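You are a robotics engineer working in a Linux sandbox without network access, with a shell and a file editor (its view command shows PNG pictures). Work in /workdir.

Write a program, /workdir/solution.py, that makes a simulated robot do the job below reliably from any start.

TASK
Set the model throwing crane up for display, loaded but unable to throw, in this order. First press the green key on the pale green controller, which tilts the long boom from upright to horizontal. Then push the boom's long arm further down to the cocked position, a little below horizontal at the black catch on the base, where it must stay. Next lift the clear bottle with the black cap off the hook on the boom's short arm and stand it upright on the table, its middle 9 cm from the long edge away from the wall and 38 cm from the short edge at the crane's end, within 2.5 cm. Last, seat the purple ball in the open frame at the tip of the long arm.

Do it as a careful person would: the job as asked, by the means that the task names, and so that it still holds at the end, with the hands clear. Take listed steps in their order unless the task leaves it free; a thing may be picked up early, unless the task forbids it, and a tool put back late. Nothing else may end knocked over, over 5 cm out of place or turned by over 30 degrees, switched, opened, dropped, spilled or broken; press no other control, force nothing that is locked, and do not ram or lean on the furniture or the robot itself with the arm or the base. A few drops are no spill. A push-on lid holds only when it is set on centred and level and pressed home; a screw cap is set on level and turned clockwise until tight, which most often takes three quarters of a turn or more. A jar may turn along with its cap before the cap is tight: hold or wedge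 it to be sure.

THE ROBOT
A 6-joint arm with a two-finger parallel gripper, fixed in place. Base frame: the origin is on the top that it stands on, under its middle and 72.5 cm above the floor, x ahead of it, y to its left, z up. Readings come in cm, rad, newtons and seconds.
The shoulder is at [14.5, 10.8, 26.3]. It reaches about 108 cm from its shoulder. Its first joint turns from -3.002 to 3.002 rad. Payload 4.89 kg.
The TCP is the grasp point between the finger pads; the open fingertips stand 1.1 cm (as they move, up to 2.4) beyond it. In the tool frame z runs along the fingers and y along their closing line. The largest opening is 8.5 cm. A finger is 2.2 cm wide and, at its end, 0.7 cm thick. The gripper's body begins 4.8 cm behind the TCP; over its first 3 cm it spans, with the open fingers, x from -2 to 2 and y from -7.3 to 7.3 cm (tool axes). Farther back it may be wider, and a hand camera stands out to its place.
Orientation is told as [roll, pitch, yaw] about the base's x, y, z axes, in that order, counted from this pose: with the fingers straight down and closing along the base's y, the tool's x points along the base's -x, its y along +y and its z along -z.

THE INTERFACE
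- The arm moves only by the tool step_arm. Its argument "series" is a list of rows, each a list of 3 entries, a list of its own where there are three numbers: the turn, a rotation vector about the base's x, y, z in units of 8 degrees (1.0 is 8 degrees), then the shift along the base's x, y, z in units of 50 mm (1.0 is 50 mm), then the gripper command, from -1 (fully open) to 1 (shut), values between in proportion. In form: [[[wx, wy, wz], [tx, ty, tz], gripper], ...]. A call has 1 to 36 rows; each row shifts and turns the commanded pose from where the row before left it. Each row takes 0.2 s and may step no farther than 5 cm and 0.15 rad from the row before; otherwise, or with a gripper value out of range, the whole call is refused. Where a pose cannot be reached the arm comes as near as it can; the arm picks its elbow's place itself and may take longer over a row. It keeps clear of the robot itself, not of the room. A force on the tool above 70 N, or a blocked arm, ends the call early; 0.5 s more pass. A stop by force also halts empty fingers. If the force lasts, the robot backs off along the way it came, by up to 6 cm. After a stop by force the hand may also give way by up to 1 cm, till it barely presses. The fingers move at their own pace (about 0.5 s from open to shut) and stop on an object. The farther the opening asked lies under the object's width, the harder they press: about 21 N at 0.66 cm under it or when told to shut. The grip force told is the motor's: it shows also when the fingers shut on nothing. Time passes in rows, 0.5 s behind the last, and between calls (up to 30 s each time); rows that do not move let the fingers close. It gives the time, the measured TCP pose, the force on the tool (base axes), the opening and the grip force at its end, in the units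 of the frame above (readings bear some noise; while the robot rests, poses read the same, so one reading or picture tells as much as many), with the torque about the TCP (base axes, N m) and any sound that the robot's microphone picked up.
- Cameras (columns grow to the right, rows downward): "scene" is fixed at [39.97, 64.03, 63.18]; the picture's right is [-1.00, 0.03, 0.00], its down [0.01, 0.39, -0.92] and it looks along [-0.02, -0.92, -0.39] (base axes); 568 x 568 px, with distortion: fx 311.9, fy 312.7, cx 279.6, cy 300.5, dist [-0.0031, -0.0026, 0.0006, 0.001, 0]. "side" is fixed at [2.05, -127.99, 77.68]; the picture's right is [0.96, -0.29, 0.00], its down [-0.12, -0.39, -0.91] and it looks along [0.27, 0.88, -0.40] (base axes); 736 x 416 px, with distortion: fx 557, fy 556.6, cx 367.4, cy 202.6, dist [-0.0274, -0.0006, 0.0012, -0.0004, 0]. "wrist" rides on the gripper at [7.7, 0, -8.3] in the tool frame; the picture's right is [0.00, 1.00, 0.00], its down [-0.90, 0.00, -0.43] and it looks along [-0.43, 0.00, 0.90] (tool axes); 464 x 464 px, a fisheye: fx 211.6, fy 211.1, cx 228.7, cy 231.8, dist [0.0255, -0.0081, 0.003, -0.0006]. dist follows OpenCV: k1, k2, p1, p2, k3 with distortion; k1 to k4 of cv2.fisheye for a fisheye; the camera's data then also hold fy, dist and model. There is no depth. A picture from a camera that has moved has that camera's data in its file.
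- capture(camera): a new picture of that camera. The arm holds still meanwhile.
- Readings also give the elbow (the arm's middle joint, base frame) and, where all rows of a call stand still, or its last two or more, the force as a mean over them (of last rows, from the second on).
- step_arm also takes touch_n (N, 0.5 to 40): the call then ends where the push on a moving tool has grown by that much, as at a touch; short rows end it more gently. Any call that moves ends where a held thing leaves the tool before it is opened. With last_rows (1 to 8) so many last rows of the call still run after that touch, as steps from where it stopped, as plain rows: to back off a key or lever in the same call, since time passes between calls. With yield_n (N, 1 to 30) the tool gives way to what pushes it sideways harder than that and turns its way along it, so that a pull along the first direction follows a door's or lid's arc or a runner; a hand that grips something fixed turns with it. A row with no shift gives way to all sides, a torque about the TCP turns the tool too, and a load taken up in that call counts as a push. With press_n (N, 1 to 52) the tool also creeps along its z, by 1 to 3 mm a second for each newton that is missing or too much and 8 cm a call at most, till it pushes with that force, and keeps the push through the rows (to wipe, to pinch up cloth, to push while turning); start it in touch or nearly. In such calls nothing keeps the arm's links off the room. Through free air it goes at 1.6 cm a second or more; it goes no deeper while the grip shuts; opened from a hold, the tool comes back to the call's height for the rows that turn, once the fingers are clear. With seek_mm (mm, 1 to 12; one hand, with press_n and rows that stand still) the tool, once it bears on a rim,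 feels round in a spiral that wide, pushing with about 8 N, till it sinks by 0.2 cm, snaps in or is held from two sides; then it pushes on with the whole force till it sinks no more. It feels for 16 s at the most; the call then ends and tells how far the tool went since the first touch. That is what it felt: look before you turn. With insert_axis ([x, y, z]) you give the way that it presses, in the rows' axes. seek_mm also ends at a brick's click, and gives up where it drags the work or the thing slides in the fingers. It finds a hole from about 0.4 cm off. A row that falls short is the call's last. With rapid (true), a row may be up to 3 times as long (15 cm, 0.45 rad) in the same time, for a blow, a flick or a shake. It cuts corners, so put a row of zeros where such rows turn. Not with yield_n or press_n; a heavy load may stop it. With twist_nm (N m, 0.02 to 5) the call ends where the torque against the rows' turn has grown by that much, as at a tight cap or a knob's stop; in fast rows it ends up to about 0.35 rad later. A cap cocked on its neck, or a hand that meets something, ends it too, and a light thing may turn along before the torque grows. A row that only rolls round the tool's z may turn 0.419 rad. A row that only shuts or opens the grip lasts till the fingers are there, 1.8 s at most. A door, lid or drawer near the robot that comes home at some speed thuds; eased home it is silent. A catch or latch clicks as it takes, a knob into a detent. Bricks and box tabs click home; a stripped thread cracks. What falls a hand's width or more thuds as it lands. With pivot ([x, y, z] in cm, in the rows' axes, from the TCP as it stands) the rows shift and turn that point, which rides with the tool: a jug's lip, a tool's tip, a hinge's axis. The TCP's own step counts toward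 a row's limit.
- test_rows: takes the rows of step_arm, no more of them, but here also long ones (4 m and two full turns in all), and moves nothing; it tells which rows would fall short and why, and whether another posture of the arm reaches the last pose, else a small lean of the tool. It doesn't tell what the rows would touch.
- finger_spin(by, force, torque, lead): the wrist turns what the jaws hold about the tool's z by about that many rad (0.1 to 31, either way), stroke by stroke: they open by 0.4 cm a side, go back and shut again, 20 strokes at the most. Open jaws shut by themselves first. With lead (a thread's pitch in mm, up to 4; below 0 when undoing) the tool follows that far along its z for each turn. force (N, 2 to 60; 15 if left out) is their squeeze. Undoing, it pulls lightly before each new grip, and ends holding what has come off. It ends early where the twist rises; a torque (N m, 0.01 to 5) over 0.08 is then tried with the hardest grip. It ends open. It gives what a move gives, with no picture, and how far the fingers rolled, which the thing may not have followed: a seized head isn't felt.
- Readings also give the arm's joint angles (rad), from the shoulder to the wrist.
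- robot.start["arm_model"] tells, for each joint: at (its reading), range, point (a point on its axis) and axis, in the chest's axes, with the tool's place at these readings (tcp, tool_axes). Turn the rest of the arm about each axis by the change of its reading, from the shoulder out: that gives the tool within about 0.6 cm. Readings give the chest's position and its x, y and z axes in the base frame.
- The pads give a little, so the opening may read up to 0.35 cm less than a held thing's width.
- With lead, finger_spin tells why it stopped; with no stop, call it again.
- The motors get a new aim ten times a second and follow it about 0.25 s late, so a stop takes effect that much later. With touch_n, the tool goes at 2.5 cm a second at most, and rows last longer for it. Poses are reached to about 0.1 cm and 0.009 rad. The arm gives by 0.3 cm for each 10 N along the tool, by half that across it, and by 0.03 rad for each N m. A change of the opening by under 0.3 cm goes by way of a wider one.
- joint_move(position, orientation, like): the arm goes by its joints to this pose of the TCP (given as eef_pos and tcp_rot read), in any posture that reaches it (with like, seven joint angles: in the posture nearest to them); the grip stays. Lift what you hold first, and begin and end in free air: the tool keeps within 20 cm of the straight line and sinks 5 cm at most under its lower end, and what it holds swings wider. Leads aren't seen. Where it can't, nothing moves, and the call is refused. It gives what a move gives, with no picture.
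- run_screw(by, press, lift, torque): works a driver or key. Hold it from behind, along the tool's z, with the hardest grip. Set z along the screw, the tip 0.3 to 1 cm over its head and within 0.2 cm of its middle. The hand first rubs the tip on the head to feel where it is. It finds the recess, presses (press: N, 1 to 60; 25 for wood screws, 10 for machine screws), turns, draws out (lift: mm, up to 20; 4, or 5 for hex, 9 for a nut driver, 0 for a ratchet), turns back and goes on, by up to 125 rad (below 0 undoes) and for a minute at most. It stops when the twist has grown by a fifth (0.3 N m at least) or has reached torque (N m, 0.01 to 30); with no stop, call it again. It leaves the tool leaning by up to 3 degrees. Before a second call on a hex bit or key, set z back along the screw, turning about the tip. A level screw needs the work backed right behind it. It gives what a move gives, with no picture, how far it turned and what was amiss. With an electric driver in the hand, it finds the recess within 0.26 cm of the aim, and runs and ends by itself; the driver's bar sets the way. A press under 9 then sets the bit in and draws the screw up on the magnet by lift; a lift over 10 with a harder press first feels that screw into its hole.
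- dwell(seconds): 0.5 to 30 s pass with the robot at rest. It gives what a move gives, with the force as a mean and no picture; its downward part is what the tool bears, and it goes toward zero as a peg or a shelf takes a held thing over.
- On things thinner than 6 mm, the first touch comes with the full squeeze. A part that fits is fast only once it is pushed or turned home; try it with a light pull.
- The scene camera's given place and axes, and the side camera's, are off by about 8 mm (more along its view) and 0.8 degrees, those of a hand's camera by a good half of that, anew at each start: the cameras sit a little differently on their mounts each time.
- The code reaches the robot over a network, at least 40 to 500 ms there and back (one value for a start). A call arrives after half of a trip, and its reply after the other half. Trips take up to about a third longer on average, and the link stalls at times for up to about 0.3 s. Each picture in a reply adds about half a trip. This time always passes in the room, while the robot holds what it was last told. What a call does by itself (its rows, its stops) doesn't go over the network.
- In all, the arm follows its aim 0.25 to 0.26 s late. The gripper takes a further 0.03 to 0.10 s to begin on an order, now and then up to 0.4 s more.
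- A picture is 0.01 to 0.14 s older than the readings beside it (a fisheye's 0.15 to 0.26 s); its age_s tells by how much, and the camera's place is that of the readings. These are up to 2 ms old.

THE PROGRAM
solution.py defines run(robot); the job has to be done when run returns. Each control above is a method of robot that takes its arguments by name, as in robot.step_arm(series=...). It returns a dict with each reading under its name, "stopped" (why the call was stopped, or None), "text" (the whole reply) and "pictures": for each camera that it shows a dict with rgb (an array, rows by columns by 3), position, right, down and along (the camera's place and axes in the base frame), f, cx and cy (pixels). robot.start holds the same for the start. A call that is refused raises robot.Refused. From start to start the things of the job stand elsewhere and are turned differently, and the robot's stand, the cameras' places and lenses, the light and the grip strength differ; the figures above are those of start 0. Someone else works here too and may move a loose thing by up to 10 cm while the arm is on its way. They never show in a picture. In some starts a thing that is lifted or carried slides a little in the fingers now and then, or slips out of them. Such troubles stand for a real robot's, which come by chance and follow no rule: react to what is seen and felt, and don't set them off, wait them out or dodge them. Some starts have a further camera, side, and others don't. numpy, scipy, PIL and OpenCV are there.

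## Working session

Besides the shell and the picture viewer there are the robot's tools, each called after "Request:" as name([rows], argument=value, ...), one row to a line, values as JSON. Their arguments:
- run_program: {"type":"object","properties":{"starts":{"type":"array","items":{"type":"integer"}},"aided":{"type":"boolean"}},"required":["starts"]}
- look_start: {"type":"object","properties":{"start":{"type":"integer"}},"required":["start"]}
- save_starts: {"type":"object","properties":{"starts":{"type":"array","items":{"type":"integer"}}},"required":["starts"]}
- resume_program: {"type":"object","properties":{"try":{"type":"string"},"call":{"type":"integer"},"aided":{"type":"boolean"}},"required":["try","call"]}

Start 0 reads:
time: 0.0
eef_pos: [52.5, -19.62, 48.1]
tcp_rot: [0.0, 0.0, 0.0]
ft_force: [0.2, 0.1, -1.1]
moment: [0.03, -0.01, 0.0]
grip_width: 8.53
finger_force: 0.0
joint angles: [-0.667, -0.005, 0.0, 1.487, 1.482, 1.571, -0.667]
elbow: [5.99, 0.52, 68.8]
chest position: [-0.17, 0.01, 26.31]
chest axes: [[1.0, 0.0009, 0.0], [-0.0009, 1.0, 0.0], [0.0, 0.0, 1.0]]
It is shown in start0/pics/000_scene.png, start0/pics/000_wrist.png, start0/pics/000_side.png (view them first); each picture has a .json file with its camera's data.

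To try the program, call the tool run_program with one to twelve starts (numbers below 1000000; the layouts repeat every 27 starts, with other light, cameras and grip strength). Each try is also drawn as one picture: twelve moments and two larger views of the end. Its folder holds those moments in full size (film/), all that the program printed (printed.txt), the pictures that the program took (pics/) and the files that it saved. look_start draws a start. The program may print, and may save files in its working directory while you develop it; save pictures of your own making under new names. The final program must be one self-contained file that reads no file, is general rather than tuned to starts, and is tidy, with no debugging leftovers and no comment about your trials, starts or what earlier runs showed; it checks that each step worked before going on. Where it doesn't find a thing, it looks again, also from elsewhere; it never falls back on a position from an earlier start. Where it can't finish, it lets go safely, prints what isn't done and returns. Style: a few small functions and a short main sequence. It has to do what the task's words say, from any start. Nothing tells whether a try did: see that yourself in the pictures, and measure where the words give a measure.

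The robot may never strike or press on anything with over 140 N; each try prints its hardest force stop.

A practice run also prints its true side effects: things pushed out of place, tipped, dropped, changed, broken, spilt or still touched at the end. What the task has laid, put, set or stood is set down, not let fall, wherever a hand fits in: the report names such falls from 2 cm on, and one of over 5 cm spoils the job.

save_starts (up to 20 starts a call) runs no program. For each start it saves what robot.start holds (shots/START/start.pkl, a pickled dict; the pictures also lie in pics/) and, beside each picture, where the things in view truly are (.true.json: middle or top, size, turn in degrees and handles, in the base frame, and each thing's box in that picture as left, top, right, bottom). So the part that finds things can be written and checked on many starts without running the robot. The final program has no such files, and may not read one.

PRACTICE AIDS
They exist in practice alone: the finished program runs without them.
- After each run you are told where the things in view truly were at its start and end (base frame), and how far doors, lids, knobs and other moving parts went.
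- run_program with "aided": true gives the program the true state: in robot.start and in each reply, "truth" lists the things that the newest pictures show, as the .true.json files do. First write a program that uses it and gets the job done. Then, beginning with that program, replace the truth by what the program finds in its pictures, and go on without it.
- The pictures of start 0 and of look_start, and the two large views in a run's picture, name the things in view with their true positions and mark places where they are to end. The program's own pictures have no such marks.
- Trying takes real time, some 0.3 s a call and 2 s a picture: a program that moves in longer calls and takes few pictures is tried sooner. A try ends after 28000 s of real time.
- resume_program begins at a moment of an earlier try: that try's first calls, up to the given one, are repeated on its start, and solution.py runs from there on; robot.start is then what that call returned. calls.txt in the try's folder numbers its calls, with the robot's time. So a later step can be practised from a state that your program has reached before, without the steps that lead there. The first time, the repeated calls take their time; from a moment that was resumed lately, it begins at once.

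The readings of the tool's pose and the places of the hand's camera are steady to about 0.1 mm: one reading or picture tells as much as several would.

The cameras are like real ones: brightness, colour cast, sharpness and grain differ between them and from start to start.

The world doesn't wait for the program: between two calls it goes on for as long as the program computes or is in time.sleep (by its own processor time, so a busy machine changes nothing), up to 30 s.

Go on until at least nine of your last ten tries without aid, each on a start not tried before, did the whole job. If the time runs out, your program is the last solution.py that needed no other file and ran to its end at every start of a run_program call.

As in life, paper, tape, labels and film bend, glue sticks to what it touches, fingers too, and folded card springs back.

```bash
cd /workdir; ls -laR . | head -50; cat start0/pics/*.json; nproc; python3 -V; pip list 2>/dev/null
```

```text
.:
total 16
drwxr-xr-x  4 agent agent 4096 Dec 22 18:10 .
drwxr-xr-x 22 root  root  4096 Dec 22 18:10 ..
drwxr-xr-x  2 agent agent 4096 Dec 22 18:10 pics
drwxr-xr-x  3 agent agent 4096 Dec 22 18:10 start0

./pics:
total 8
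drwxr-xr-x 2 agent agent 4096 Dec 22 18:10 .
drwxr-xr-x 4 agent agent 4096 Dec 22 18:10 ..

./start0:
total 12
drwxr-xr-x 3 agent agent 4096 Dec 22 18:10 .
drwxr-xr-x 4 agent agent 4096 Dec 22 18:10 ..
drwxr-xr-x 2 agent agent 4096 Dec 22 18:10 pics

./start0/pics:
total 1096
drwxr-xr-x 2 agent agent   4096 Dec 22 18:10 .
drwxr-xr-x 3 agent agent   4096 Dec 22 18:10 ..
-rw-r--r-- 1 agent agent    271 Jan  1  1970 000_scene.json
-rw-r--r-- 1 agent agent 404799 Jan  1  1970 000_scene.png
-rw-r--r-- 1 agent agent    275 Jan  1  1970 000_side.json
-rw-r--r-- 1 agent agent 410729 Jan  1  1970 000_side.png
-rw-r--r-- 1 agent agent    267 Jan  1  1970 000_wrist.json
-rw-r--r-- 1 agent agent 282179 Jan  1  1970 000_wrist.png
{"position": [39.97, 64.03, 63.18], "right": [-0.9997, 0.0258, 0.0], "down": [0.0101, 0.393, -0.9195], "along": [-0.0237, -0.9192, -0.3931], "f": 311.9, "cx": 279.6, "cy": 300.5, "fy": 312.7, "dist": [-0.0031, -0.0026, 0.0006, 0.001, 0], "model": "radial", "age_s": 0.05}{"position": [2.05, -127.99, 77.68], "right": [0.957, -0.2901, 0.0], "down": [-0.1171, -0.3863, -0.9149], "along": [0.2654, 0.8755, -0.4037], "f": 557.0, "cx": 367.4, "cy": 202.6, "fy": 556.6, "dist": [-0.0274, -0.0006, 0.0012, -0.0004, 0], "model": "radial", "age_s": 0.041}{"position": [44.85, -19.64, 56.4], "right": [0.0008, 1.0, 0.0007], "down": [0.9027, -0.001, 0.4302], "along": [0.4302, 0.0003, -0.9027], "f": 211.6, "cx": 228.7, "cy": 231.8, "fy": 211.1, "dist": [0.0255, -0.0081, 0.003, -0.0006], "model": "fisheye", "age_s": 0.238}2
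Python 3.13.15
```

View /workdir/start0/pics/000_scene.png

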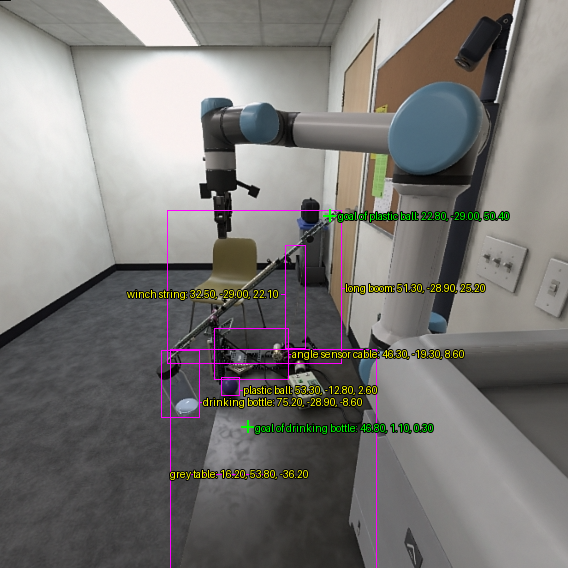

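View /workdir/start0/pics/000_wrist.png

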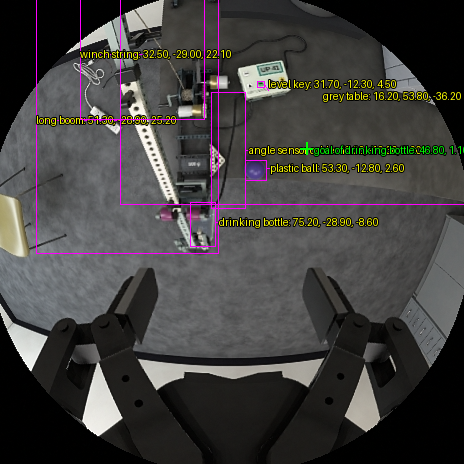

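View /workdir/start0/pics/000_side.png

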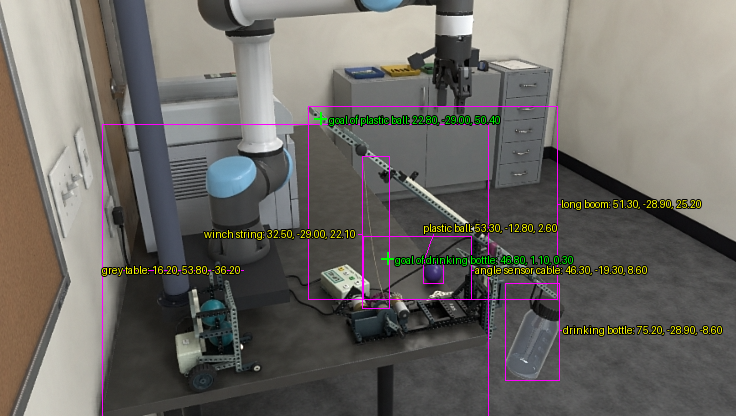

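Request:
save_starts(starts=[0,1,2,3,4,5,6,7,8,9,10,11,12,13])

```text
shots/0: start.pkl, pics/000_scene.true.json, pics/000_wrist.true.json, pics/000_side.true.json
shots/1: start.pkl, pics/000_scene.true.json, pics/000_wrist.true.json, pics/000_side.true.json
shots/2: start.pkl, pics/000_scene.true.json, pics/000_wrist.true.json, pics/000_side.true.json
shots/3: start.pkl, pics/000_scene.true.json, pics/000_wrist.true.json, pics/000_side.true.json
shots/4: start.pkl, pics/000_scene.true.json, pics/000_wrist.true.json, pics/000_side.true.json
shots/5: start.pkl, pics/000_scene.true.json, pics/000_wrist.true.json, pics/000_side.true.json
shots/6: start.pkl, pics/000_scene.true.json, pics/000_wrist.true.json, pics/000_side.true.json
shots/7: start.pkl, pics/000_scene.true.json, pics/000_wrist.true.json, pics/000_side.true.json
shots/8: start.pkl, pics/000_scene.true.json, pics/000_wrist.true.json, pics/000_side.true.json
shots/9: start.pkl, pics/000_scene.true.json, pics/000_wrist.true.json, pics/000_side.true.json
shots/10: start.pkl, pics/000_scene.true.json, pics/000_wrist.true.json, pics/000_side.true.json
shots/11: start.pkl, pics/000_scene.true.json, pics/000_wrist.true.json, pics/000_side.true.json
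shots/12: start.pkl, pics/000_scene.true.json, pics/000_wrist.true.json, pics/000_side.true.json
shots/13: start.pkl, pics/000_scene.true.json, pics/000_wrist.true.json, pics/000_side.true.json
```

```bash
cd /workdir; python3 -c "
import numpy, scipy, PIL, cv2
print(numpy.__version__, scipy.__version__, PIL.__version__, cv2.__version__)"; free -g; python3 -c "import matplotlib"
```

```text
2.3.5 1.16.1 12.3.0 4.12.0
               total        used        free      shared  buff/cache   available
Mem:               3           0           3           0           0           3
Swap:              0           0           0Traceback (most recent call last):
  File "<string>", line 1, in <module>
    import matplotlib
ModuleNotFoundError: No module named 'matplotlib'
```

Request:
save_starts(starts=[14,15,16,17,18,19,20,21,22,23,24,25,26])

```text
shots/14: start.pkl, pics/000_scene.true.json, pics/000_wrist.true.json, pics/000_side.true.json
shots/15: start.pkl, pics/000_scene.true.json, pics/000_wrist.true.json, pics/000_side.true.json
shots/16: start.pkl, pics/000_scene.true.json, pics/000_wrist.true.json, pics/000_side.true.json
shots/17: start.pkl, pics/000_scene.true.json, pics/000_wrist.true.json, pics/000_side.true.json
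shots/18: start.pkl, pics/000_scene.true.json, pics/000_wrist.true.json, pics/000_side.true.json
shots/19: start.pkl, pics/000_scene.true.json, pics/000_wrist.true.json, pics/000_side.true.json
shots/20: start.pkl, pics/000_scene.true.json, pics/000_wrist.true.json, pics/000_side.true.json
shots/21: start.pkl, pics/000_scene.true.json, pics/000_wrist.true.json, pics/000_side.true.json
shots/22: start.pkl, pics/000_scene.true.json, pics/000_wrist.true.json, pics/000_side.true.json
shots/23: start.pkl, pics/000_scene.true.json, pics/000_wrist.true.json, pics/000_side.true.json
shots/24: start.pkl, pics/000_scene.true.json, pics/000_wrist.true.json, pics/000_side.true.json
shots/25: start.pkl, pics/000_scene.true.json, pics/000_wrist.true.json, pics/000_side.true.json
shots/26: start.pkl, pics/000_scene.true.json, pics/000_wrist.true.json, pics/000_side.true.json
```

```bash
cd /workdir; ls shots/0 shots/0/pics; for c in scene wrist side; do cat shots/0/pics/000_$c.true.json; echo; done; python3 -c "
import pickle
s=pickle.load(open('shots/0/start.pkl','rb'))
for k,v in s.items():
    if k=='pictures':
        for c,p in v.items(): print(c,{a:(b if a!='rgb' else b.shape) for a,b in p.items()})
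    else: print(k,':',v)
"
```

```text
shots/0:
pics
start.pkl

shots/0/pics:
000_scene.json
000_scene.png
000_scene.true.json
000_side.json
000_side.png
000_side.true.json
000_wrist.json
000_wrist.png
000_wrist.true.json
{"time_s": 0.0, "things": [{"name": "level key", "centre": [31.7, -12.3, 4.5], "handles": [[31.7, -12.3, 4.7]], "moves": "slides", "axis": [0.0, 0.0, -1.0], "now": -0.0, "shut_open": [0.0, 0.2]}, {"name": "long boom", "centre": [51.3, -28.9, 25.2], "handles": [[44.3, -28.9, 31.3]], "moves": "turns", "axis": [0.0, -1.0, 0.0], "pivot": [59.4, -28.9, 18.1], "now": -0.0, "shut_open": [0.0, 54.0], "box": [167, 210, 341, 363]}, {"name": "drinking bottle", "centre": [75.2, -28.9, -8.6], "size": [8.8, 10.1, 25.8], "yaw": 90.0, "tilt": 17, "foot_top_z": [-22.5, 5.2], "box": [161, 350, 199, 417]}, {"name": "grey table", "centre": [16.2, 53.8, -36.2], "size": [182.5, 80.1, 72.5], "yaw": 90.0, "tilt": 0, "foot_top_z": [-72.5, 0.0], "box": [170, 349, 376, 605]}, {"name": "plastic ball", "centre": [53.3, -12.8, 2.6], "size": [5.2, 5.2, 5.2], "yaw": 174.0, "tilt": 0, "foot_top_z": [0.0, 5.2], "box": [221, 377, 239, 395]}, {"name": "boom ball frame", "top": [22.8, -29.0, 50.4], "size": [4.0, 3.6], "yaw": -180.0}, {"name": "winch string", "centre": [32.5, -29.0, 22.1], "corners": [[30.2, -29.0, 42.0], [30.2, -29.0, 42.0], [36.0, -28.9, 5.0], [36.0, -28.9, 5.0]], "top_z": 42.0, "box": [285, 245, 305, 348]}, {"name": "angle sensor cable", "centre": [46.3, -19.3, 8.6], "corners": [[34.3, -17.2, 1.4], [58.5, -23.0, 16.7], [58.2, -22.4, 16.7], [33.7, -16.2, 1.4]], "top_z": 16.7, "box": [214, 328, 288, 379]}]}
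{"time_s": 0.0, "things": [{"name": "level key", "centre": [31.7, -12.3, 4.5], "handles": [[31.7, -12.3, 4.7]], "moves": "slides", "axis": [0.0, 0.0, -1.0], "now": -0.0, "shut_open": [0.0, 0.2], "box": [257, 81, 264, 87]}, {"name": "long boom", "centre": [51.3, -28.9, 25.2], "handles": [[44.3, -28.9, 31.3]], "moves": "turns", "axis": [0.0, -1.0, 0.0], "pivot": [59.4, -28.9, 18.1], "now": -0.0, "shut_open": [0.0, 54.0], "box": [36, -13, 218, 253]}, {"name": "drinking bottle", "centre": [75.2, -28.9, -8.6], "size": [8.8, 10.1, 25.8], "yaw": 90.0, "tilt": 17, "foot_top_z": [-22.5, 5.2], "box": [190, 202, 215, 246]}, {"name": "grey table", "centre": [16.2, 53.8, -36.2], "size": [182.5, 80.1, 72.5], "yaw": 90.0, "tilt": 0, "foot_top_z": [-72.5, 0.0], "box": [120, -8, 474, 204]}, {"name": "plastic ball", "centre": [53.3, -12.8, 2.6], "size": [5.2, 5.2, 5.2], "yaw": 174.0, "tilt": 0, "foot_top_z": [0.0, 5.2], "box": [245, 160, 266, 180]}, {"name": "boom ball frame", "top": [22.8, -29.0, 50.4], "size": [4.0, 3.6], "yaw": -180.0}, {"name": "winch string", "centre": [32.5, -29.0, 22.1], "corners": [[30.2, -29.0, 42.0], [30.2, -29.0, 42.0], [36.0, -28.9, 5.0], [36.0, -28.9, 5.0]], "top_z": 42.0, "box": [80, -13, 204, 119]}, {"name": "angle sensor cable", "centre": [46.3, -19.3, 8.6], "corners": [[34.3, -17.2, 1.4], [58.5, -23.0, 16.7], [58.2, -22.4, 16.7], [33.7, -16.2, 1.4]], "top_z": 16.7, "box": [211, 92, 245, 208]}]}
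{"time_s": 0.0, "things": [{"name": "level key", "centre": [31.7, -12.3, 4.5], "handles": [[31.7, -12.3, 4.7]], "moves": "slides", "axis": [0.0, 0.0, -1.0], "now": -0.0, "shut_open": [0.0, 0.2]}, {"name": "long boom", "centre": [51.3, -28.9, 25.2], "handles": [[44.3, -28.9, 31.3]], "moves": "turns", "axis": [0.0, -1.0, 0.0], "pivot": [59.4, -28.9, 18.1], "now": -0.0, "shut_open": [0.0, 54.0], "box": [308, 106, 557, 299]}, {"name": "drinking bottle", "centre": [75.2, -28.9, -8.6], "size": [8.8, 10.1, 25.8], "yaw": 90.0, "tilt": 17, "foot_top_z": [-22.5, 5.2], "box": [505, 283, 559, 380]}, {"name": "grey table", "centre": [16.2, 53.8, -36.2], "size": [182.5, 80.1, 72.5], "yaw": 90.0, "tilt": 0, "foot_top_z": [-72.5, 0.0], "box": [102, 124, 488, 420]}, {"name": "plastic ball", "centre": [53.3, -12.8, 2.6], "size": [5.2, 5.2, 5.2], "yaw": 174.0, "tilt": 0, "foot_top_z": [0.0, 5.2], "box": [423, 262, 443, 283]}, {"name": "boom ball frame", "top": [22.8, -29.0, 50.4], "size": [4.0, 3.6], "yaw": -180.0}, {"name": "winch string", "centre": [32.5, -29.0, 22.1], "corners": [[30.2, -29.0, 42.0], [30.2, -29.0, 42.0], [36.0, -28.9, 5.0], [36.0, -28.9, 5.0]], "top_z": 42.0, "box": [362, 156, 389, 308]}, {"name": "angle sensor cable", "centre": [46.3, -19.3, 8.6], "corners": [[34.3, -17.2, 1.4], [58.5, -23.0, 16.7], [58.2, -22.4, 16.7], [33.7, -16.2, 1.4]], "top_z": 16.7, "box": [363, 236, 471, 299]}]}
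stopped : None
text : time: 0.0
eef_pos: [52.5, -19.62, 48.1]
tcp_rot: [0.0, 0.0, 0.0]
ft_force: [0.2, 0.1, -1.1]
moment: [0.03, -0.01, 0.0]
grip_width: 8.53
finger_force: 0.0
joint angles: [-0.667, -0.005, 0.0, 1.487, 1.482, 1.571, -0.667]
elbow: [5.99, 0.52, 68.8]
chest position: [-0.17, 0.01, 26.31]
chest axes: [[1.0, 0.0009, 0.0], [-0.0009, 1.0, 0.0], [0.0, 0.0, 1.0]]
time : 0.0
eef_pos : [52.5, -19.62, 48.1]
tcp_rot : [0.0, 0.0, 0.0]
ft_force : [0.2, 0.1, -1.1]
moment : [0.03, -0.01, 0.0]
grip_width : 8.53
finger_force : 0.0
joint angles : [-0.667, -0.005, 0.0, 1.487, 1.482, 1.571, -0.667]
elbow : [5.99, 0.52, 68.8]
chest position : [-0.17, 0.01, 26.31]
chest axes : [[1.0, 0.0009, 0.0], [-0.0009, 1.0, 0.0], [0.0, 0.0, 1.0]]
scene {'position': array([39.97, 64.03, 63.18]), 'right': array([-0.9997,  0.0258,  0.    ]), 'down': array([ 0.0101,  0.393 , -0.9195]), 'along': array([-0.0237, -0.9192, -0.3931]), 'f': 311.9, 'cx': 279.6, 'cy': 300.5, 'fy': 312.7, 'dist': array([-0.0031, -0.0026,  0.0006,  0.001 ,  0.    ]), 'model': 'radial', 'age_s': 0.05, 'rgb': (568, 568, 3)}
wrist {'position': array([ 44.85, -19.64,  56.4 ]), 'right': array([8.e-04, 1.e+00, 7.e-04]), 'down': array([ 0.9027, -0.001 ,  0.4302]), 'along': array([ 4.302e-01,  3.000e-04, -9.027e-01]), 'f': 211.6, 'cx': 228.7, 'cy': 231.8, 'fy': 211.1, 'dist': array([ 0.0255, -0.0081,  0.003 , -0.0006]), 'model': 'fisheye', 'age_s': 0.238, 'rgb': (464, 464, 3)}
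side {'position': array([   2.05, -127.99,   77.68]), 'right': array([ 0.957 , -0.2901,  0.    ]), 'down': array([-0.1171, -0.3863, -0.9149]), 'along': array([ 0.2654,  0.8755, -0.4037]), 'f': 557.0, 'cx': 367.4, 'cy': 202.6, 'fy': 556.6, 'dist': array([-0.0274, -0.0006,  0.0012, -0.0004,  0.    ]), 'model': 'radial', 'age_s': 0.041, 'rgb': (416, 736, 3)}
arm_model : {'at': [-0.66724, -0.00506, 0.0, 1.48685, 1.48178, 1.5708, -0.66637], 'range': [[-2.96706, 2.96706], [-1.65806, 1.95477], [0.0, 0.0], [0.03491, 2.86234], [-1.15192, 4.76475], [-2.96706, 2.96706], [-3.05433, 3.05433]], 'point': [[6.0, 0.0, 0.0], [14.54, 10.84, 0.0], [14.54, 10.84, 0.0], [6.27, 0.68, 42.5], [36.94, -23.48, 45.99], [44.8, -13.5, 45.99], [52.65, -19.69, 35.99]], 'axis': [[0.0, 0.0, 1.0], [0.6188, 0.7855, 0.0], [0.0, 0.0, 0.0], [0.6188, 0.7855, 0.0], [-0.6188, -0.7855, 0.0], [-0.7855, 0.6188, 0.0001], [0.0, 0.0001, -1.0]], 'slides': [False, False, False, False, False, False, False], 'tcp': [52.65, -19.69, 21.78], 'tool_axes': [[-1.0, 0.0009, 0.0], [0.0009, 1.0, 0.0001], [0.0, 0.0001, -1.0]]}
```

```bash
cd /workdir; cat > tab.py <<'E'
import json,pickle,glob,numpy as np
def truth(s):
    T={}
    for f in glob.glob(f'shots/{s}/pics/*.true.json'):
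        for t in json.load(open(f))['things']: T[t['name']]=t
    return T
if __name__=='__main__':
  for s in range(27):
    T=truth(s); st=pickle.load(open(f'shots/{s}/start.pkl','rb'))
    b=T['long boom']; ax=b['axis']
    g=lambda n,k: T.get(n,{}).get(k)
    print(s,'eef',st['eef_pos'],st['tcp_rot'],'chest',st['chest position'],list(st['pictures']))
    print('   piv',b['pivot'],ax,b['shut_open'],'key',g('level key','centre'),'ball',g('plastic ball','centre'),g('plastic ball','size'),'frame',g('boom ball frame','top'),g('boom ball frame','size'))
    print('   bottle',g('drinking bottle','centre'),g('drinking bottle','size'),g('drinking bottle','tilt'),'table',g('grey table','centre'),g('grey table','size'),g('grey table','yaw'), [n for n in T if n not in('level key','long boom','drinking bottle','grey table','plastic ball','boom ball frame','winch string','angle sensor cable')])
    print('   scene',st['pictures']['scene']['position'],st['pictures']['scene']['f'],st['pictures']['scene']['rgb'].shape, 'wrist',st['pictures']['wrist']['f'],st['pictures']['wrist']['rgb'].shape,st['pictures']['wrist']['model'])
E
python3 tab.py
```

```text
0 eef [52.5, -19.62, 48.1] [0.0, 0.0, 0.0] chest [-0.17, 0.01, 26.31] ['scene', 'wrist', 'side']
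   piv [59.4, -28.9, 18.1] [0.0, -1.0, 0.0] [0.0, 54.0] key [31.7, -12.3, 4.5] ball [53.3, -12.8, 2.6] [5.2, 5.2, 5.2] frame [22.8, -29.0, 50.4] [4.0, 3.6]
   bottle [75.2, -28.9, -8.6] [8.8, 10.1, 25.8] 17 table [16.2, 53.8, -36.2] [182.5, 80.1, 72.5] 90.0 []
   scene [39.97 64.03 63.18] 311.9 (568, 568, 3) wrist 211.6 (464, 464, 3) fisheye
1 eef [49.77, -2.89, 51.69] [0.0, 0.0, 0.0] chest [-0.16, 0.02, 26.32] ['scene', 'wrist', 'side']
   piv [59.4, -28.9, 18.1] [0.0, -1.0, 0.0] [0.0, 54.0] key [31.7, -12.3, 4.5] ball [45.5, -9.3, 2.6] [5.2, 5.2, 5.2] frame [22.8, -29.0, 50.4] [4.0, 3.6]
   bottle [75.2, -28.9, -8.6] [8.8, 10.1, 25.8] 17 table [16.2, 53.8, -36.2] [182.5, 80.1, 72.5] 90.0 []
   scene [39.85 63.87 63.29] 239.4 (568, 568, 3) wrist 211.6 (464, 464, 3) fisheye
2 eef [58.75, -0.86, 44.51] [0.0, 0.0, 0.0] chest [-0.15, 0.03, 26.31] ['scene', 'wrist', 'side']
   piv [59.4, -28.9, 18.1] [0.0, -1.0, 0.0] [0.0, 54.0] key [31.7, -12.3, 4.5] ball [51.7, -9.3, 2.6] [5.2, 5.2, 5.2] frame [22.8, -29.0, 50.4] [4.0, 3.6]
   bottle [75.2, -28.9, -8.6] [8.8, 10.1, 25.8] 17 table [16.2, 53.8, -36.2] [182.5, 80.1, 72.5] 90.0 []
   scene [40.   63.04 62.61] 256.1 (568, 568, 3) wrist 211.6 (464, 464, 3) fisheye
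3 eef [55.49, -7.97, 49.11] [0.0, 0.0, 0.0] chest [-0.18, 0.03, 26.31] ['scene', 'wrist', 'side']
   piv [59.4, -28.9, 18.1] [0.0, -1.0, 0.0] [0.0, 54.0] key [31.7, -12.3, 4.5] ball [49.0, -10.6, 2.6] [5.2, 5.2, 5.2] frame [22.8, -29.0, 50.4] [4.0, 3.6]
   bottle [75.2, -28.9, -8.6] [8.8, 10.1, 25.8] 17 table [16.2, 53.8, -36.2] [182.5, 80.1, 72.5] 90.0 []
   scene [22.17 49.14 79.03] 270.1 (568, 568, 3) wrist 211.6 (464, 464, 3) fisheye
4 eef [45.34, -21.9, 49.41] [-0.002, 0.002, 0.0] chest [-0.16, 0.02, 26.31] ['scene', 'wrist', 'side']
   piv [59.4, -29.0, 18.1] [0.0, -1.0, 0.0] [0.0, 54.0] key None ball [41.0, -8.9, 2.6] [5.2, 5.2, 5.2] frame [22.8, -29.0, 50.4] [4.0, 3.6]
   bottle [75.2, -29.0, -8.6] [8.8, 10.1, 25.8] 17 table [16.3, 53.8, -36.2] [182.5, 80.1, 72.5] 90.0 []
   scene [39.91 63.99 63.36] 267.1 (568, 568, 3) wrist 211.6 (464, 464, 3) fisheye
5 eef [47.08, -9.85, 45.61] [0.0, 0.0, 0.0] chest [-0.01, 0.01, 26.3] ['scene', 'wrist', 'side']
   piv [59.5, -29.0, 18.1] [0.0, -1.0, 0.0] [0.0, 54.0] key [31.9, -12.3, 4.5] ball [49.3, -8.2, 2.6] [5.2, 5.2, 5.2] frame [22.9, -29.0, 50.4] [4.0, 3.6]
   bottle [75.3, -29.0, -8.6] [8.8, 10.1, 25.8] 17 table [16.4, 53.8, -36.2] [182.5, 80.1, 72.5] 90.0 ['arm key', 'winch motor pinion', 'throw key']
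   scene [22.12 49.23 78.9 ] 292.2 (568, 568, 3) wrist 211.6 (464, 464, 3) fisheye
6 eef [31.34, -35.73, 54.19] [0.0, 0.0, 0.0] chest [-0.01, 0.03, 26.28] ['scene', 'wrist', 'side']
   piv [59.5, -29.0, 18.1] [0.0, -1.0, 0.0] [0.0, 54.0] key [31.9, -12.3, 4.5] ball [48.0, 11.0, 2.6] [5.2, 5.2, 5.2] frame [22.9, -29.0, 50.4] [4.0, 3.6]
   bottle [75.3, -29.0, -8.6] [8.8, 10.1, 25.8] 17 table [16.4, 53.8, -36.2] [182.5, 80.1, 72.5] 90.0 []
   scene [39.84 64.06 63.18] 236.1 (568, 568, 3) wrist 211.6 (464, 464, 3) fisheye
7 eef [43.87, -35.03, 47.28] [0.0, 0.0, 0.0] chest [0.01, 0.03, 26.31] ['scene', 'wrist', 'side']
   piv [59.5, -29.0, 18.1] [0.0, -1.0, 0.0] [0.0, 54.0] key [31.9, -12.3, 4.5] ball [46.7, -10.7, 2.6] [5.2, 5.2, 5.2] frame [22.9, -29.0, 50.4] [4.0, 3.6]
   bottle [75.3, -29.0, -8.6] [8.8, 10.1, 25.8] 17 table [16.4, 53.8, -36.2] [182.5, 80.1, 72.5] 90.0 ['winch motor pinion', 'winch crank']
   scene [39.97 49.06 63.15] 310.7 (568, 568, 3) wrist 211.6 (464, 464, 3) fisheye
8 eef [47.36, 14.95, 45.6] [0.0, 0.0, 0.0] chest [-0.17, 0.03, 26.31] ['scene', 'wrist', 'side']
   piv [59.4, -28.9, 18.1] [0.0, -1.0, 0.0] [0.0, 54.0] key [31.7, -12.3, 4.5] ball [43.6, -9.5, 2.6] [5.2, 5.2, 5.2] frame [22.8, -29.0, 50.4] [4.0, 3.6]
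   bottle [75.2, -28.9, -8.6] [8.8, 10.1, 25.8] 17 table [16.2, 53.8, -36.2] [182.5, 80.1, 72.5] 90.0 []
   scene [40.03 64.05 63.15] 284.8 (568, 568, 3) wrist 211.6 (464, 464, 3) fisheye
9 eef [27.22, -49.09, 45.94] [0.0, 0.0, 0.0] chest [-0.01, 0.02, 26.3] ['scene', 'wrist', 'side']
   piv [59.5, -29.0, 18.1] [0.0, -1.0, 0.0] [0.0, 54.0] key None ball [50.0, -11.0, 2.6] [5.2, 5.2, 5.2] frame [22.9, -29.0, 50.4] [4.0, 3.6]
   bottle [75.3, -29.0, -8.6] [8.8, 10.1, 25.8] 17 table [16.4, 53.8, -36.2] [182.5, 80.1, 72.5] 90.0 []
   scene [39.89 63.98 63.39] 236.4 (568, 568, 3) wrist 211.6 (464, 464, 3) fisheye
10 eef [44.13, -17.69, 54.76] [0.0, 0.0, 0.0] chest [0.01, 0.0, 26.3] ['scene', 'wrist', 'side']
   piv [59.5, -29.0, 18.1] [0.0, -1.0, 0.0] [0.0, 54.0] key None ball [51.0, -8.5, 2.6] [5.2, 5.2, 5.2] frame [22.9, -29.0, 50.4] [4.0, 3.6]
   bottle [75.3, -29.0, -8.6] [8.8, 10.1, 25.8] 17 table [16.4, 53.8, -36.2] [182.5, 80.1, 72.5] 90.0 []
   scene [22.2  49.06 79.18] 235.6 (568, 568, 3) wrist 211.6 (464, 464, 3) fisheye
11 eef [52.87, -10.02, 46.87] [0.0, 0.0, 0.0] chest [-0.12, 0.04, 26.31] ['scene', 'wrist', 'side']
   piv [64.4, -28.9, 18.1] [0.0, -1.0, 0.0] [0.0, 54.0] key None ball [53.0, -9.5, 2.6] [5.2, 5.2, 5.2] frame [27.8, -29.0, 50.4] [4.0, 3.6]
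   bottle [80.2, -28.9, -8.6] [8.8, 10.1, 25.8] 17 table [21.3, 53.8, -36.2] [182.5, 80.1, 72.5] 90.0 []
   scene [40.01 64.2  78.92] 287.2 (568, 568, 3) wrist 211.6 (464, 464, 3) fisheye
12 eef [49.31, -26.71, 48.07] [0.0, 0.0, 0.0] chest [-0.13, 0.02, 26.3] ['scene', 'wrist', 'side']
   piv [64.4, -28.9, 18.1] [0.0, -1.0, 0.0] [0.0, 54.0] key None ball [48.7, -9.5, 2.6] [5.2, 5.2, 5.2] frame [27.8, -29.0, 50.4] [4.0, 3.6]
   bottle [80.2, -28.9, -8.6] [8.8, 10.1, 25.8] 17 table [21.3, 53.8, -36.2] [182.5, 80.1, 72.5] 90.0 ['winch motor pinion', 'winch crank']
   scene [39.95 49.11 79.04] 255.9 (568, 568, 3) wrist 211.6 (464, 464, 3) fisheye
13 eef [55.34, -8.85, 48.93] [0.0, 0.0, 0.0] chest [-0.17, 0.02, 26.32] ['scene', 'wrist', 'side']
   piv [59.4, -28.9, 18.1] [0.0, -1.0, 0.0] [0.0, 54.0] key [31.7, -12.3, 4.5] ball [46.9, -11.2, 2.6] [5.2, 5.2, 5.2] frame [22.8, -29.0, 50.4] [4.0, 3.6]
   bottle [75.2, -28.9, -8.6] [8.8, 10.1, 25.8] 17 table [16.2, 53.8, -36.2] [182.5, 80.1, 72.5] 90.0 []
   scene [21.98 64.23 78.87] 253.3 (568, 568, 3) wrist 211.6 (464, 464, 3) fisheye
14 eef [37.55, -29.16, 54.47] [0.0, 0.0, 0.0] chest [0.01, 0.01, 26.31] ['scene', 'wrist', 'side']
   piv [59.5, -29.0, 18.1] [0.0, -1.0, 0.0] [0.0, 54.0] key None ball [48.6, -12.6, 2.6] [5.2, 5.2, 5.2] frame [22.9, -29.0, 50.4] [4.0, 3.6]
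   bottle [75.3, -29.0, -8.6] [8.8, 10.1, 25.8] 17 table [16.4, 53.8, -36.2] [182.5, 80.1, 72.5] 90.0 []
   scene [ 40.36 -64.15  63.12] 214.8 (568, 568, 3) wrist 211.6 (464, 464, 3) fisheye
15 eef [41.46, -23.22, 52.59] [0.0, 0.0, 0.0] chest [-0.0, 0.03, 26.29] ['scene', 'wrist', 'side']
   piv [64.5, -28.9, 18.1] [0.0, -1.0, 0.0] [0.0, 54.0] key [36.9, -12.3, 4.5] ball [49.1, -9.8, 2.6] [5.2, 5.2, 5.2] frame [27.9, -29.0, 50.4] [4.0, 3.6]
   bottle [80.3, -28.9, -8.6] [8.8, 10.1, 25.8] 17 table [21.4, 53.8, -36.2] [182.5, 80.1, 72.5] 90.0 []
   scene [40.05 49.03 63.21] 277.6 (568, 568, 3) wrist 211.6 (464, 464, 3) fisheye
16 eef [60.25, 13.24, 45.53] [0.0, 0.0, 0.0] chest [-0.16, 0.01, 26.31] ['scene', 'wrist', 'side']
   piv [59.4, -28.9, 18.1] [0.0, -1.0, 0.0] [0.0, 54.0] key [31.7, -12.3, 4.5] ball [49.4, -11.3, 2.6] [5.2, 5.2, 5.2] frame [22.8, -29.0, 50.4] [4.0, 3.6]
   bottle [75.2, -28.9, -8.6] [8.8, 10.1, 25.8] 17 table [16.2, 53.8, -36.2] [182.5, 80.1, 72.5] 90.0 []
   scene [22.3  64.15 79.05] 243.2 (568, 568, 3) wrist 211.6 (464, 464, 3) fisheye
17 eef [21.33, -51.88, 47.21] [0.0, 0.0, 0.0] chest [-0.0, 0.01, 26.31] ['scene', 'wrist', 'side']
   piv [59.5, -29.0, 18.1] [0.0, -1.0, 0.0] [0.0, 54.0] key None ball [51.1, -10.0, 2.6] [5.2, 5.2, 5.2] frame [22.9, -29.0, 50.4] [4.0, 3.6]
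   bottle [75.3, -29.0, -8.6] [8.8, 10.1, 25.8] 17 table [16.4, 53.8, -36.2] [182.5, 80.1, 72.5] 90.0 []
   scene [40.01 49.03 63.19] 262.1 (568, 568, 3) wrist 211.6 (464, 464, 3) fisheye
18 eef [53.08, -5.78, 54.97] [0.0, 0.0, 0.0] chest [-0.15, 0.03, 26.3] ['scene', 'wrist', 'side']
   piv [64.4, -28.9, 18.1] [0.0, -1.0, 0.0] [0.0, 54.0] key [36.7, -12.3, 4.5] ball [51.3, -7.7, 2.6] [5.2, 5.2, 5.2] frame [27.8, -29.0, 50.4] [4.0, 3.6]
   bottle [80.2, -28.9, -8.6] [8.8, 10.1, 25.8] 17 table [21.3, 53.8, -36.2] [182.5, 80.1, 72.5] 90.0 []
   scene [40.05 49.1  79.07] 283.7 (568, 568, 3) wrist 211.6 (464, 464, 3) fisheye
19 eef [53.12, -0.64, 45.27] [0.0, 0.0, 0.0] chest [-0.17, 0.01, 26.29] ['scene', 'wrist', 'side']
   piv [59.4, -28.9, 18.1] [0.0, -1.0, 0.0] [0.0, 54.0] key [31.7, -12.3, 4.5] ball [46.9, 13.0, 2.6] [5.2, 5.2, 5.2] frame [22.8, -29.0, 50.4] [4.0, 3.6]
   bottle [75.2, -28.9, -8.6] [8.8, 10.1, 25.8] 17 table [16.2, 53.8, -36.2] [182.5, 80.1, 72.5] 90.0 []
   scene [22.11 64.17 78.95] 311.2 (568, 568, 3) wrist 211.6 (464, 464, 3) fisheye
20 eef [45.29, -18.62, 50.26] [-0.002, 0.0, 0.0] chest [-0.15, 0.02, 26.31] ['scene', 'wrist', 'side']
   piv [59.4, -29.0, 18.1] [0.0, -1.0, 0.0] [0.0, 54.0] key None ball [44.6, -7.8, 2.6] [5.2, 5.2, 5.2] frame [22.8, -29.0, 50.4] [4.0, 3.6]
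   bottle [75.2, -29.0, -8.6] [8.8, 10.1, 25.8] 17 table [16.3, 53.8, -36.2] [182.5, 80.1, 72.5] 90.0 []
   scene [22.14 49.14 79.02] 277.8 (568, 568, 3) wrist 211.6 (464, 464, 3) fisheye
21 eef [56.66, 0.99, 50.55] [-0.001, 0.0, 0.0] chest [-0.15, 0.02, 26.31] ['scene', 'wrist', 'side']
   piv [64.4, -28.9, 18.1] [0.0, -1.0, 0.0] [0.0, 54.0] key None ball [50.4, -8.4, 2.6] [5.2, 5.2, 5.2] frame [27.8, -29.0, 50.4] [4.0, 3.6]
   bottle [80.2, -28.9, -8.6] [8.8, 10.1, 25.8] 17 table [21.3, 53.8, -36.2] [182.5, 80.1, 72.5] 90.0 []
   scene [39.99 49.02 63.22] 291.0 (568, 568, 3) wrist 211.6 (464, 464, 3) fisheye
22 eef [42.43, -17.48, 54.87] [0.0, 0.0, 0.0] chest [-0.16, 0.02, 26.31] ['scene', 'wrist', 'side']
   piv [64.4, -28.9, 18.1] [0.0, -1.0, 0.0] [0.0, 54.0] key [36.7, -12.3, 4.5] ball [56.9, -11.5, 2.6] [5.2, 5.2, 5.2] frame [27.8, -29.0, 50.4] [4.0, 3.6]
   bottle [80.2, -28.9, -8.6] [8.8, 10.1, 25.8] 17 table [21.3, 53.8, -36.2] [182.5, 80.1, 72.5] 90.0 []
   scene [40.15 64.02 63.24] 239.1 (568, 568, 3) wrist 211.6 (464, 464, 3) fisheye
23 eef [43.25, -3.02, 55.07] [0.0, 0.0, 0.0] chest [-0.0, 0.02, 26.33] ['scene', 'wrist', 'side']
   piv [59.5, -29.0, 18.1] [0.0, -1.0, 0.0] [0.0, 54.0] key [31.9, -12.3, 4.5] ball [43.7, -8.7, 2.6] [5.2, 5.2, 5.2] frame [22.9, -29.0, 50.4] [4.0, 3.6]
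   bottle [75.3, -29.0, -8.6] [8.8, 10.1, 25.8] 17 table [16.4, 53.8, -36.2] [182.5, 80.1, 72.5] 90.0 []
   scene [22.17 49.26 78.87] 243.9 (568, 568, 3) wrist 211.6 (464, 464, 3) fisheye
24 eef [53.04, -18.15, 45.78] [0.0, 0.0, 0.0] chest [-0.18, 0.01, 26.3] ['scene', 'wrist', 'side']
   piv [59.4, -28.9, 18.1] [0.0, -1.0, 0.0] [0.0, 54.0] key [31.7, -12.3, 4.5] ball [51.3, -7.9, 2.6] [5.2, 5.2, 5.2] frame [22.8, -29.0, 50.4] [4.0, 3.6]
   bottle [75.2, -28.9, -8.6] [8.8, 10.1, 25.8] 17 table [16.2, 53.8, -36.2] [182.5, 80.1, 72.5] 90.0 ['winch motor pinion', 'model crane']
   scene [40.05 64.08 79.09] 295.0 (568, 568, 3) wrist 211.6 (464, 464, 3) fisheye
25 eef [25.93, -46.97, 46.09] [0.0, 0.0, 0.0] chest [-0.01, 0.01, 26.29] ['scene', 'wrist', 'side']
   piv [59.5, -29.0, 18.1] [0.0, -1.0, 0.0] [0.0, 54.0] key None ball [44.9, 14.5, 2.6] [5.2, 5.2, 5.2] frame [22.9, -29.0, 50.4] [4.0, 3.6]
   bottle [75.3, -29.0, -8.6] [8.8, 10.1, 25.8] 17 table [16.4, 53.8, -36.2] [182.5, 80.1, 72.5] 90.0 ['boom catch']
   scene [  5.33 -64.38  62.82] 234.2 (568, 568, 3) wrist 211.6 (464, 464, 3) fisheye
26 eef [55.38, -6.75, 46.6] [0.0, 0.0, 0.0] chest [-0.13, 0.02, 26.32] ['scene', 'wrist', 'side']
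   piv [59.4, -28.9, 18.1] [0.0, -1.0, 0.0] [0.0, 54.0] key [31.7, -12.3, 4.5] ball [52.4, -10.0, 2.6] [5.2, 5.2, 5.2] frame [22.8, -29.0, 50.4] [4.0, 3.6]
   bottle [75.2, -28.9, -8.6] [8.8, 10.1, 25.8] 17 table [16.2, 53.8, -36.2] [182.5, 80.1, 72.5] 90.0 []
   scene [39.98 64.01 63.26] 313.0 (568, 568, 3) wrist 211.6 (464, 464, 3) fisheye
```

```bash
cd /workdir; mkdir -p v; python3 -c "
import cv2
a=cv2.imread('shots/0/pics/000_side.png')[90:400,290:580]
cv2.imwrite('v/a.png',cv2.resize(a,None,fx=4,fy=4,interpolation=cv2.INTER_CUBIC))
a=cv2.imread('shots/0/pics/000_scene.png')[190:440,140:390]
cv2.imwrite('v/b.png',cv2.resize(a,None,fx=4,fy=4,interpolation=cv2.INTER_CUBIC))
a=cv2.imread('shots/0/pics/000_wrist.png')[0:270,60:330]
cv2.imwrite('v/c.png',cv2.resize(a,None,fx=4,fy=4,interpolation=cv2.INTER_CUBIC))
"
```

```text
(no output)
```

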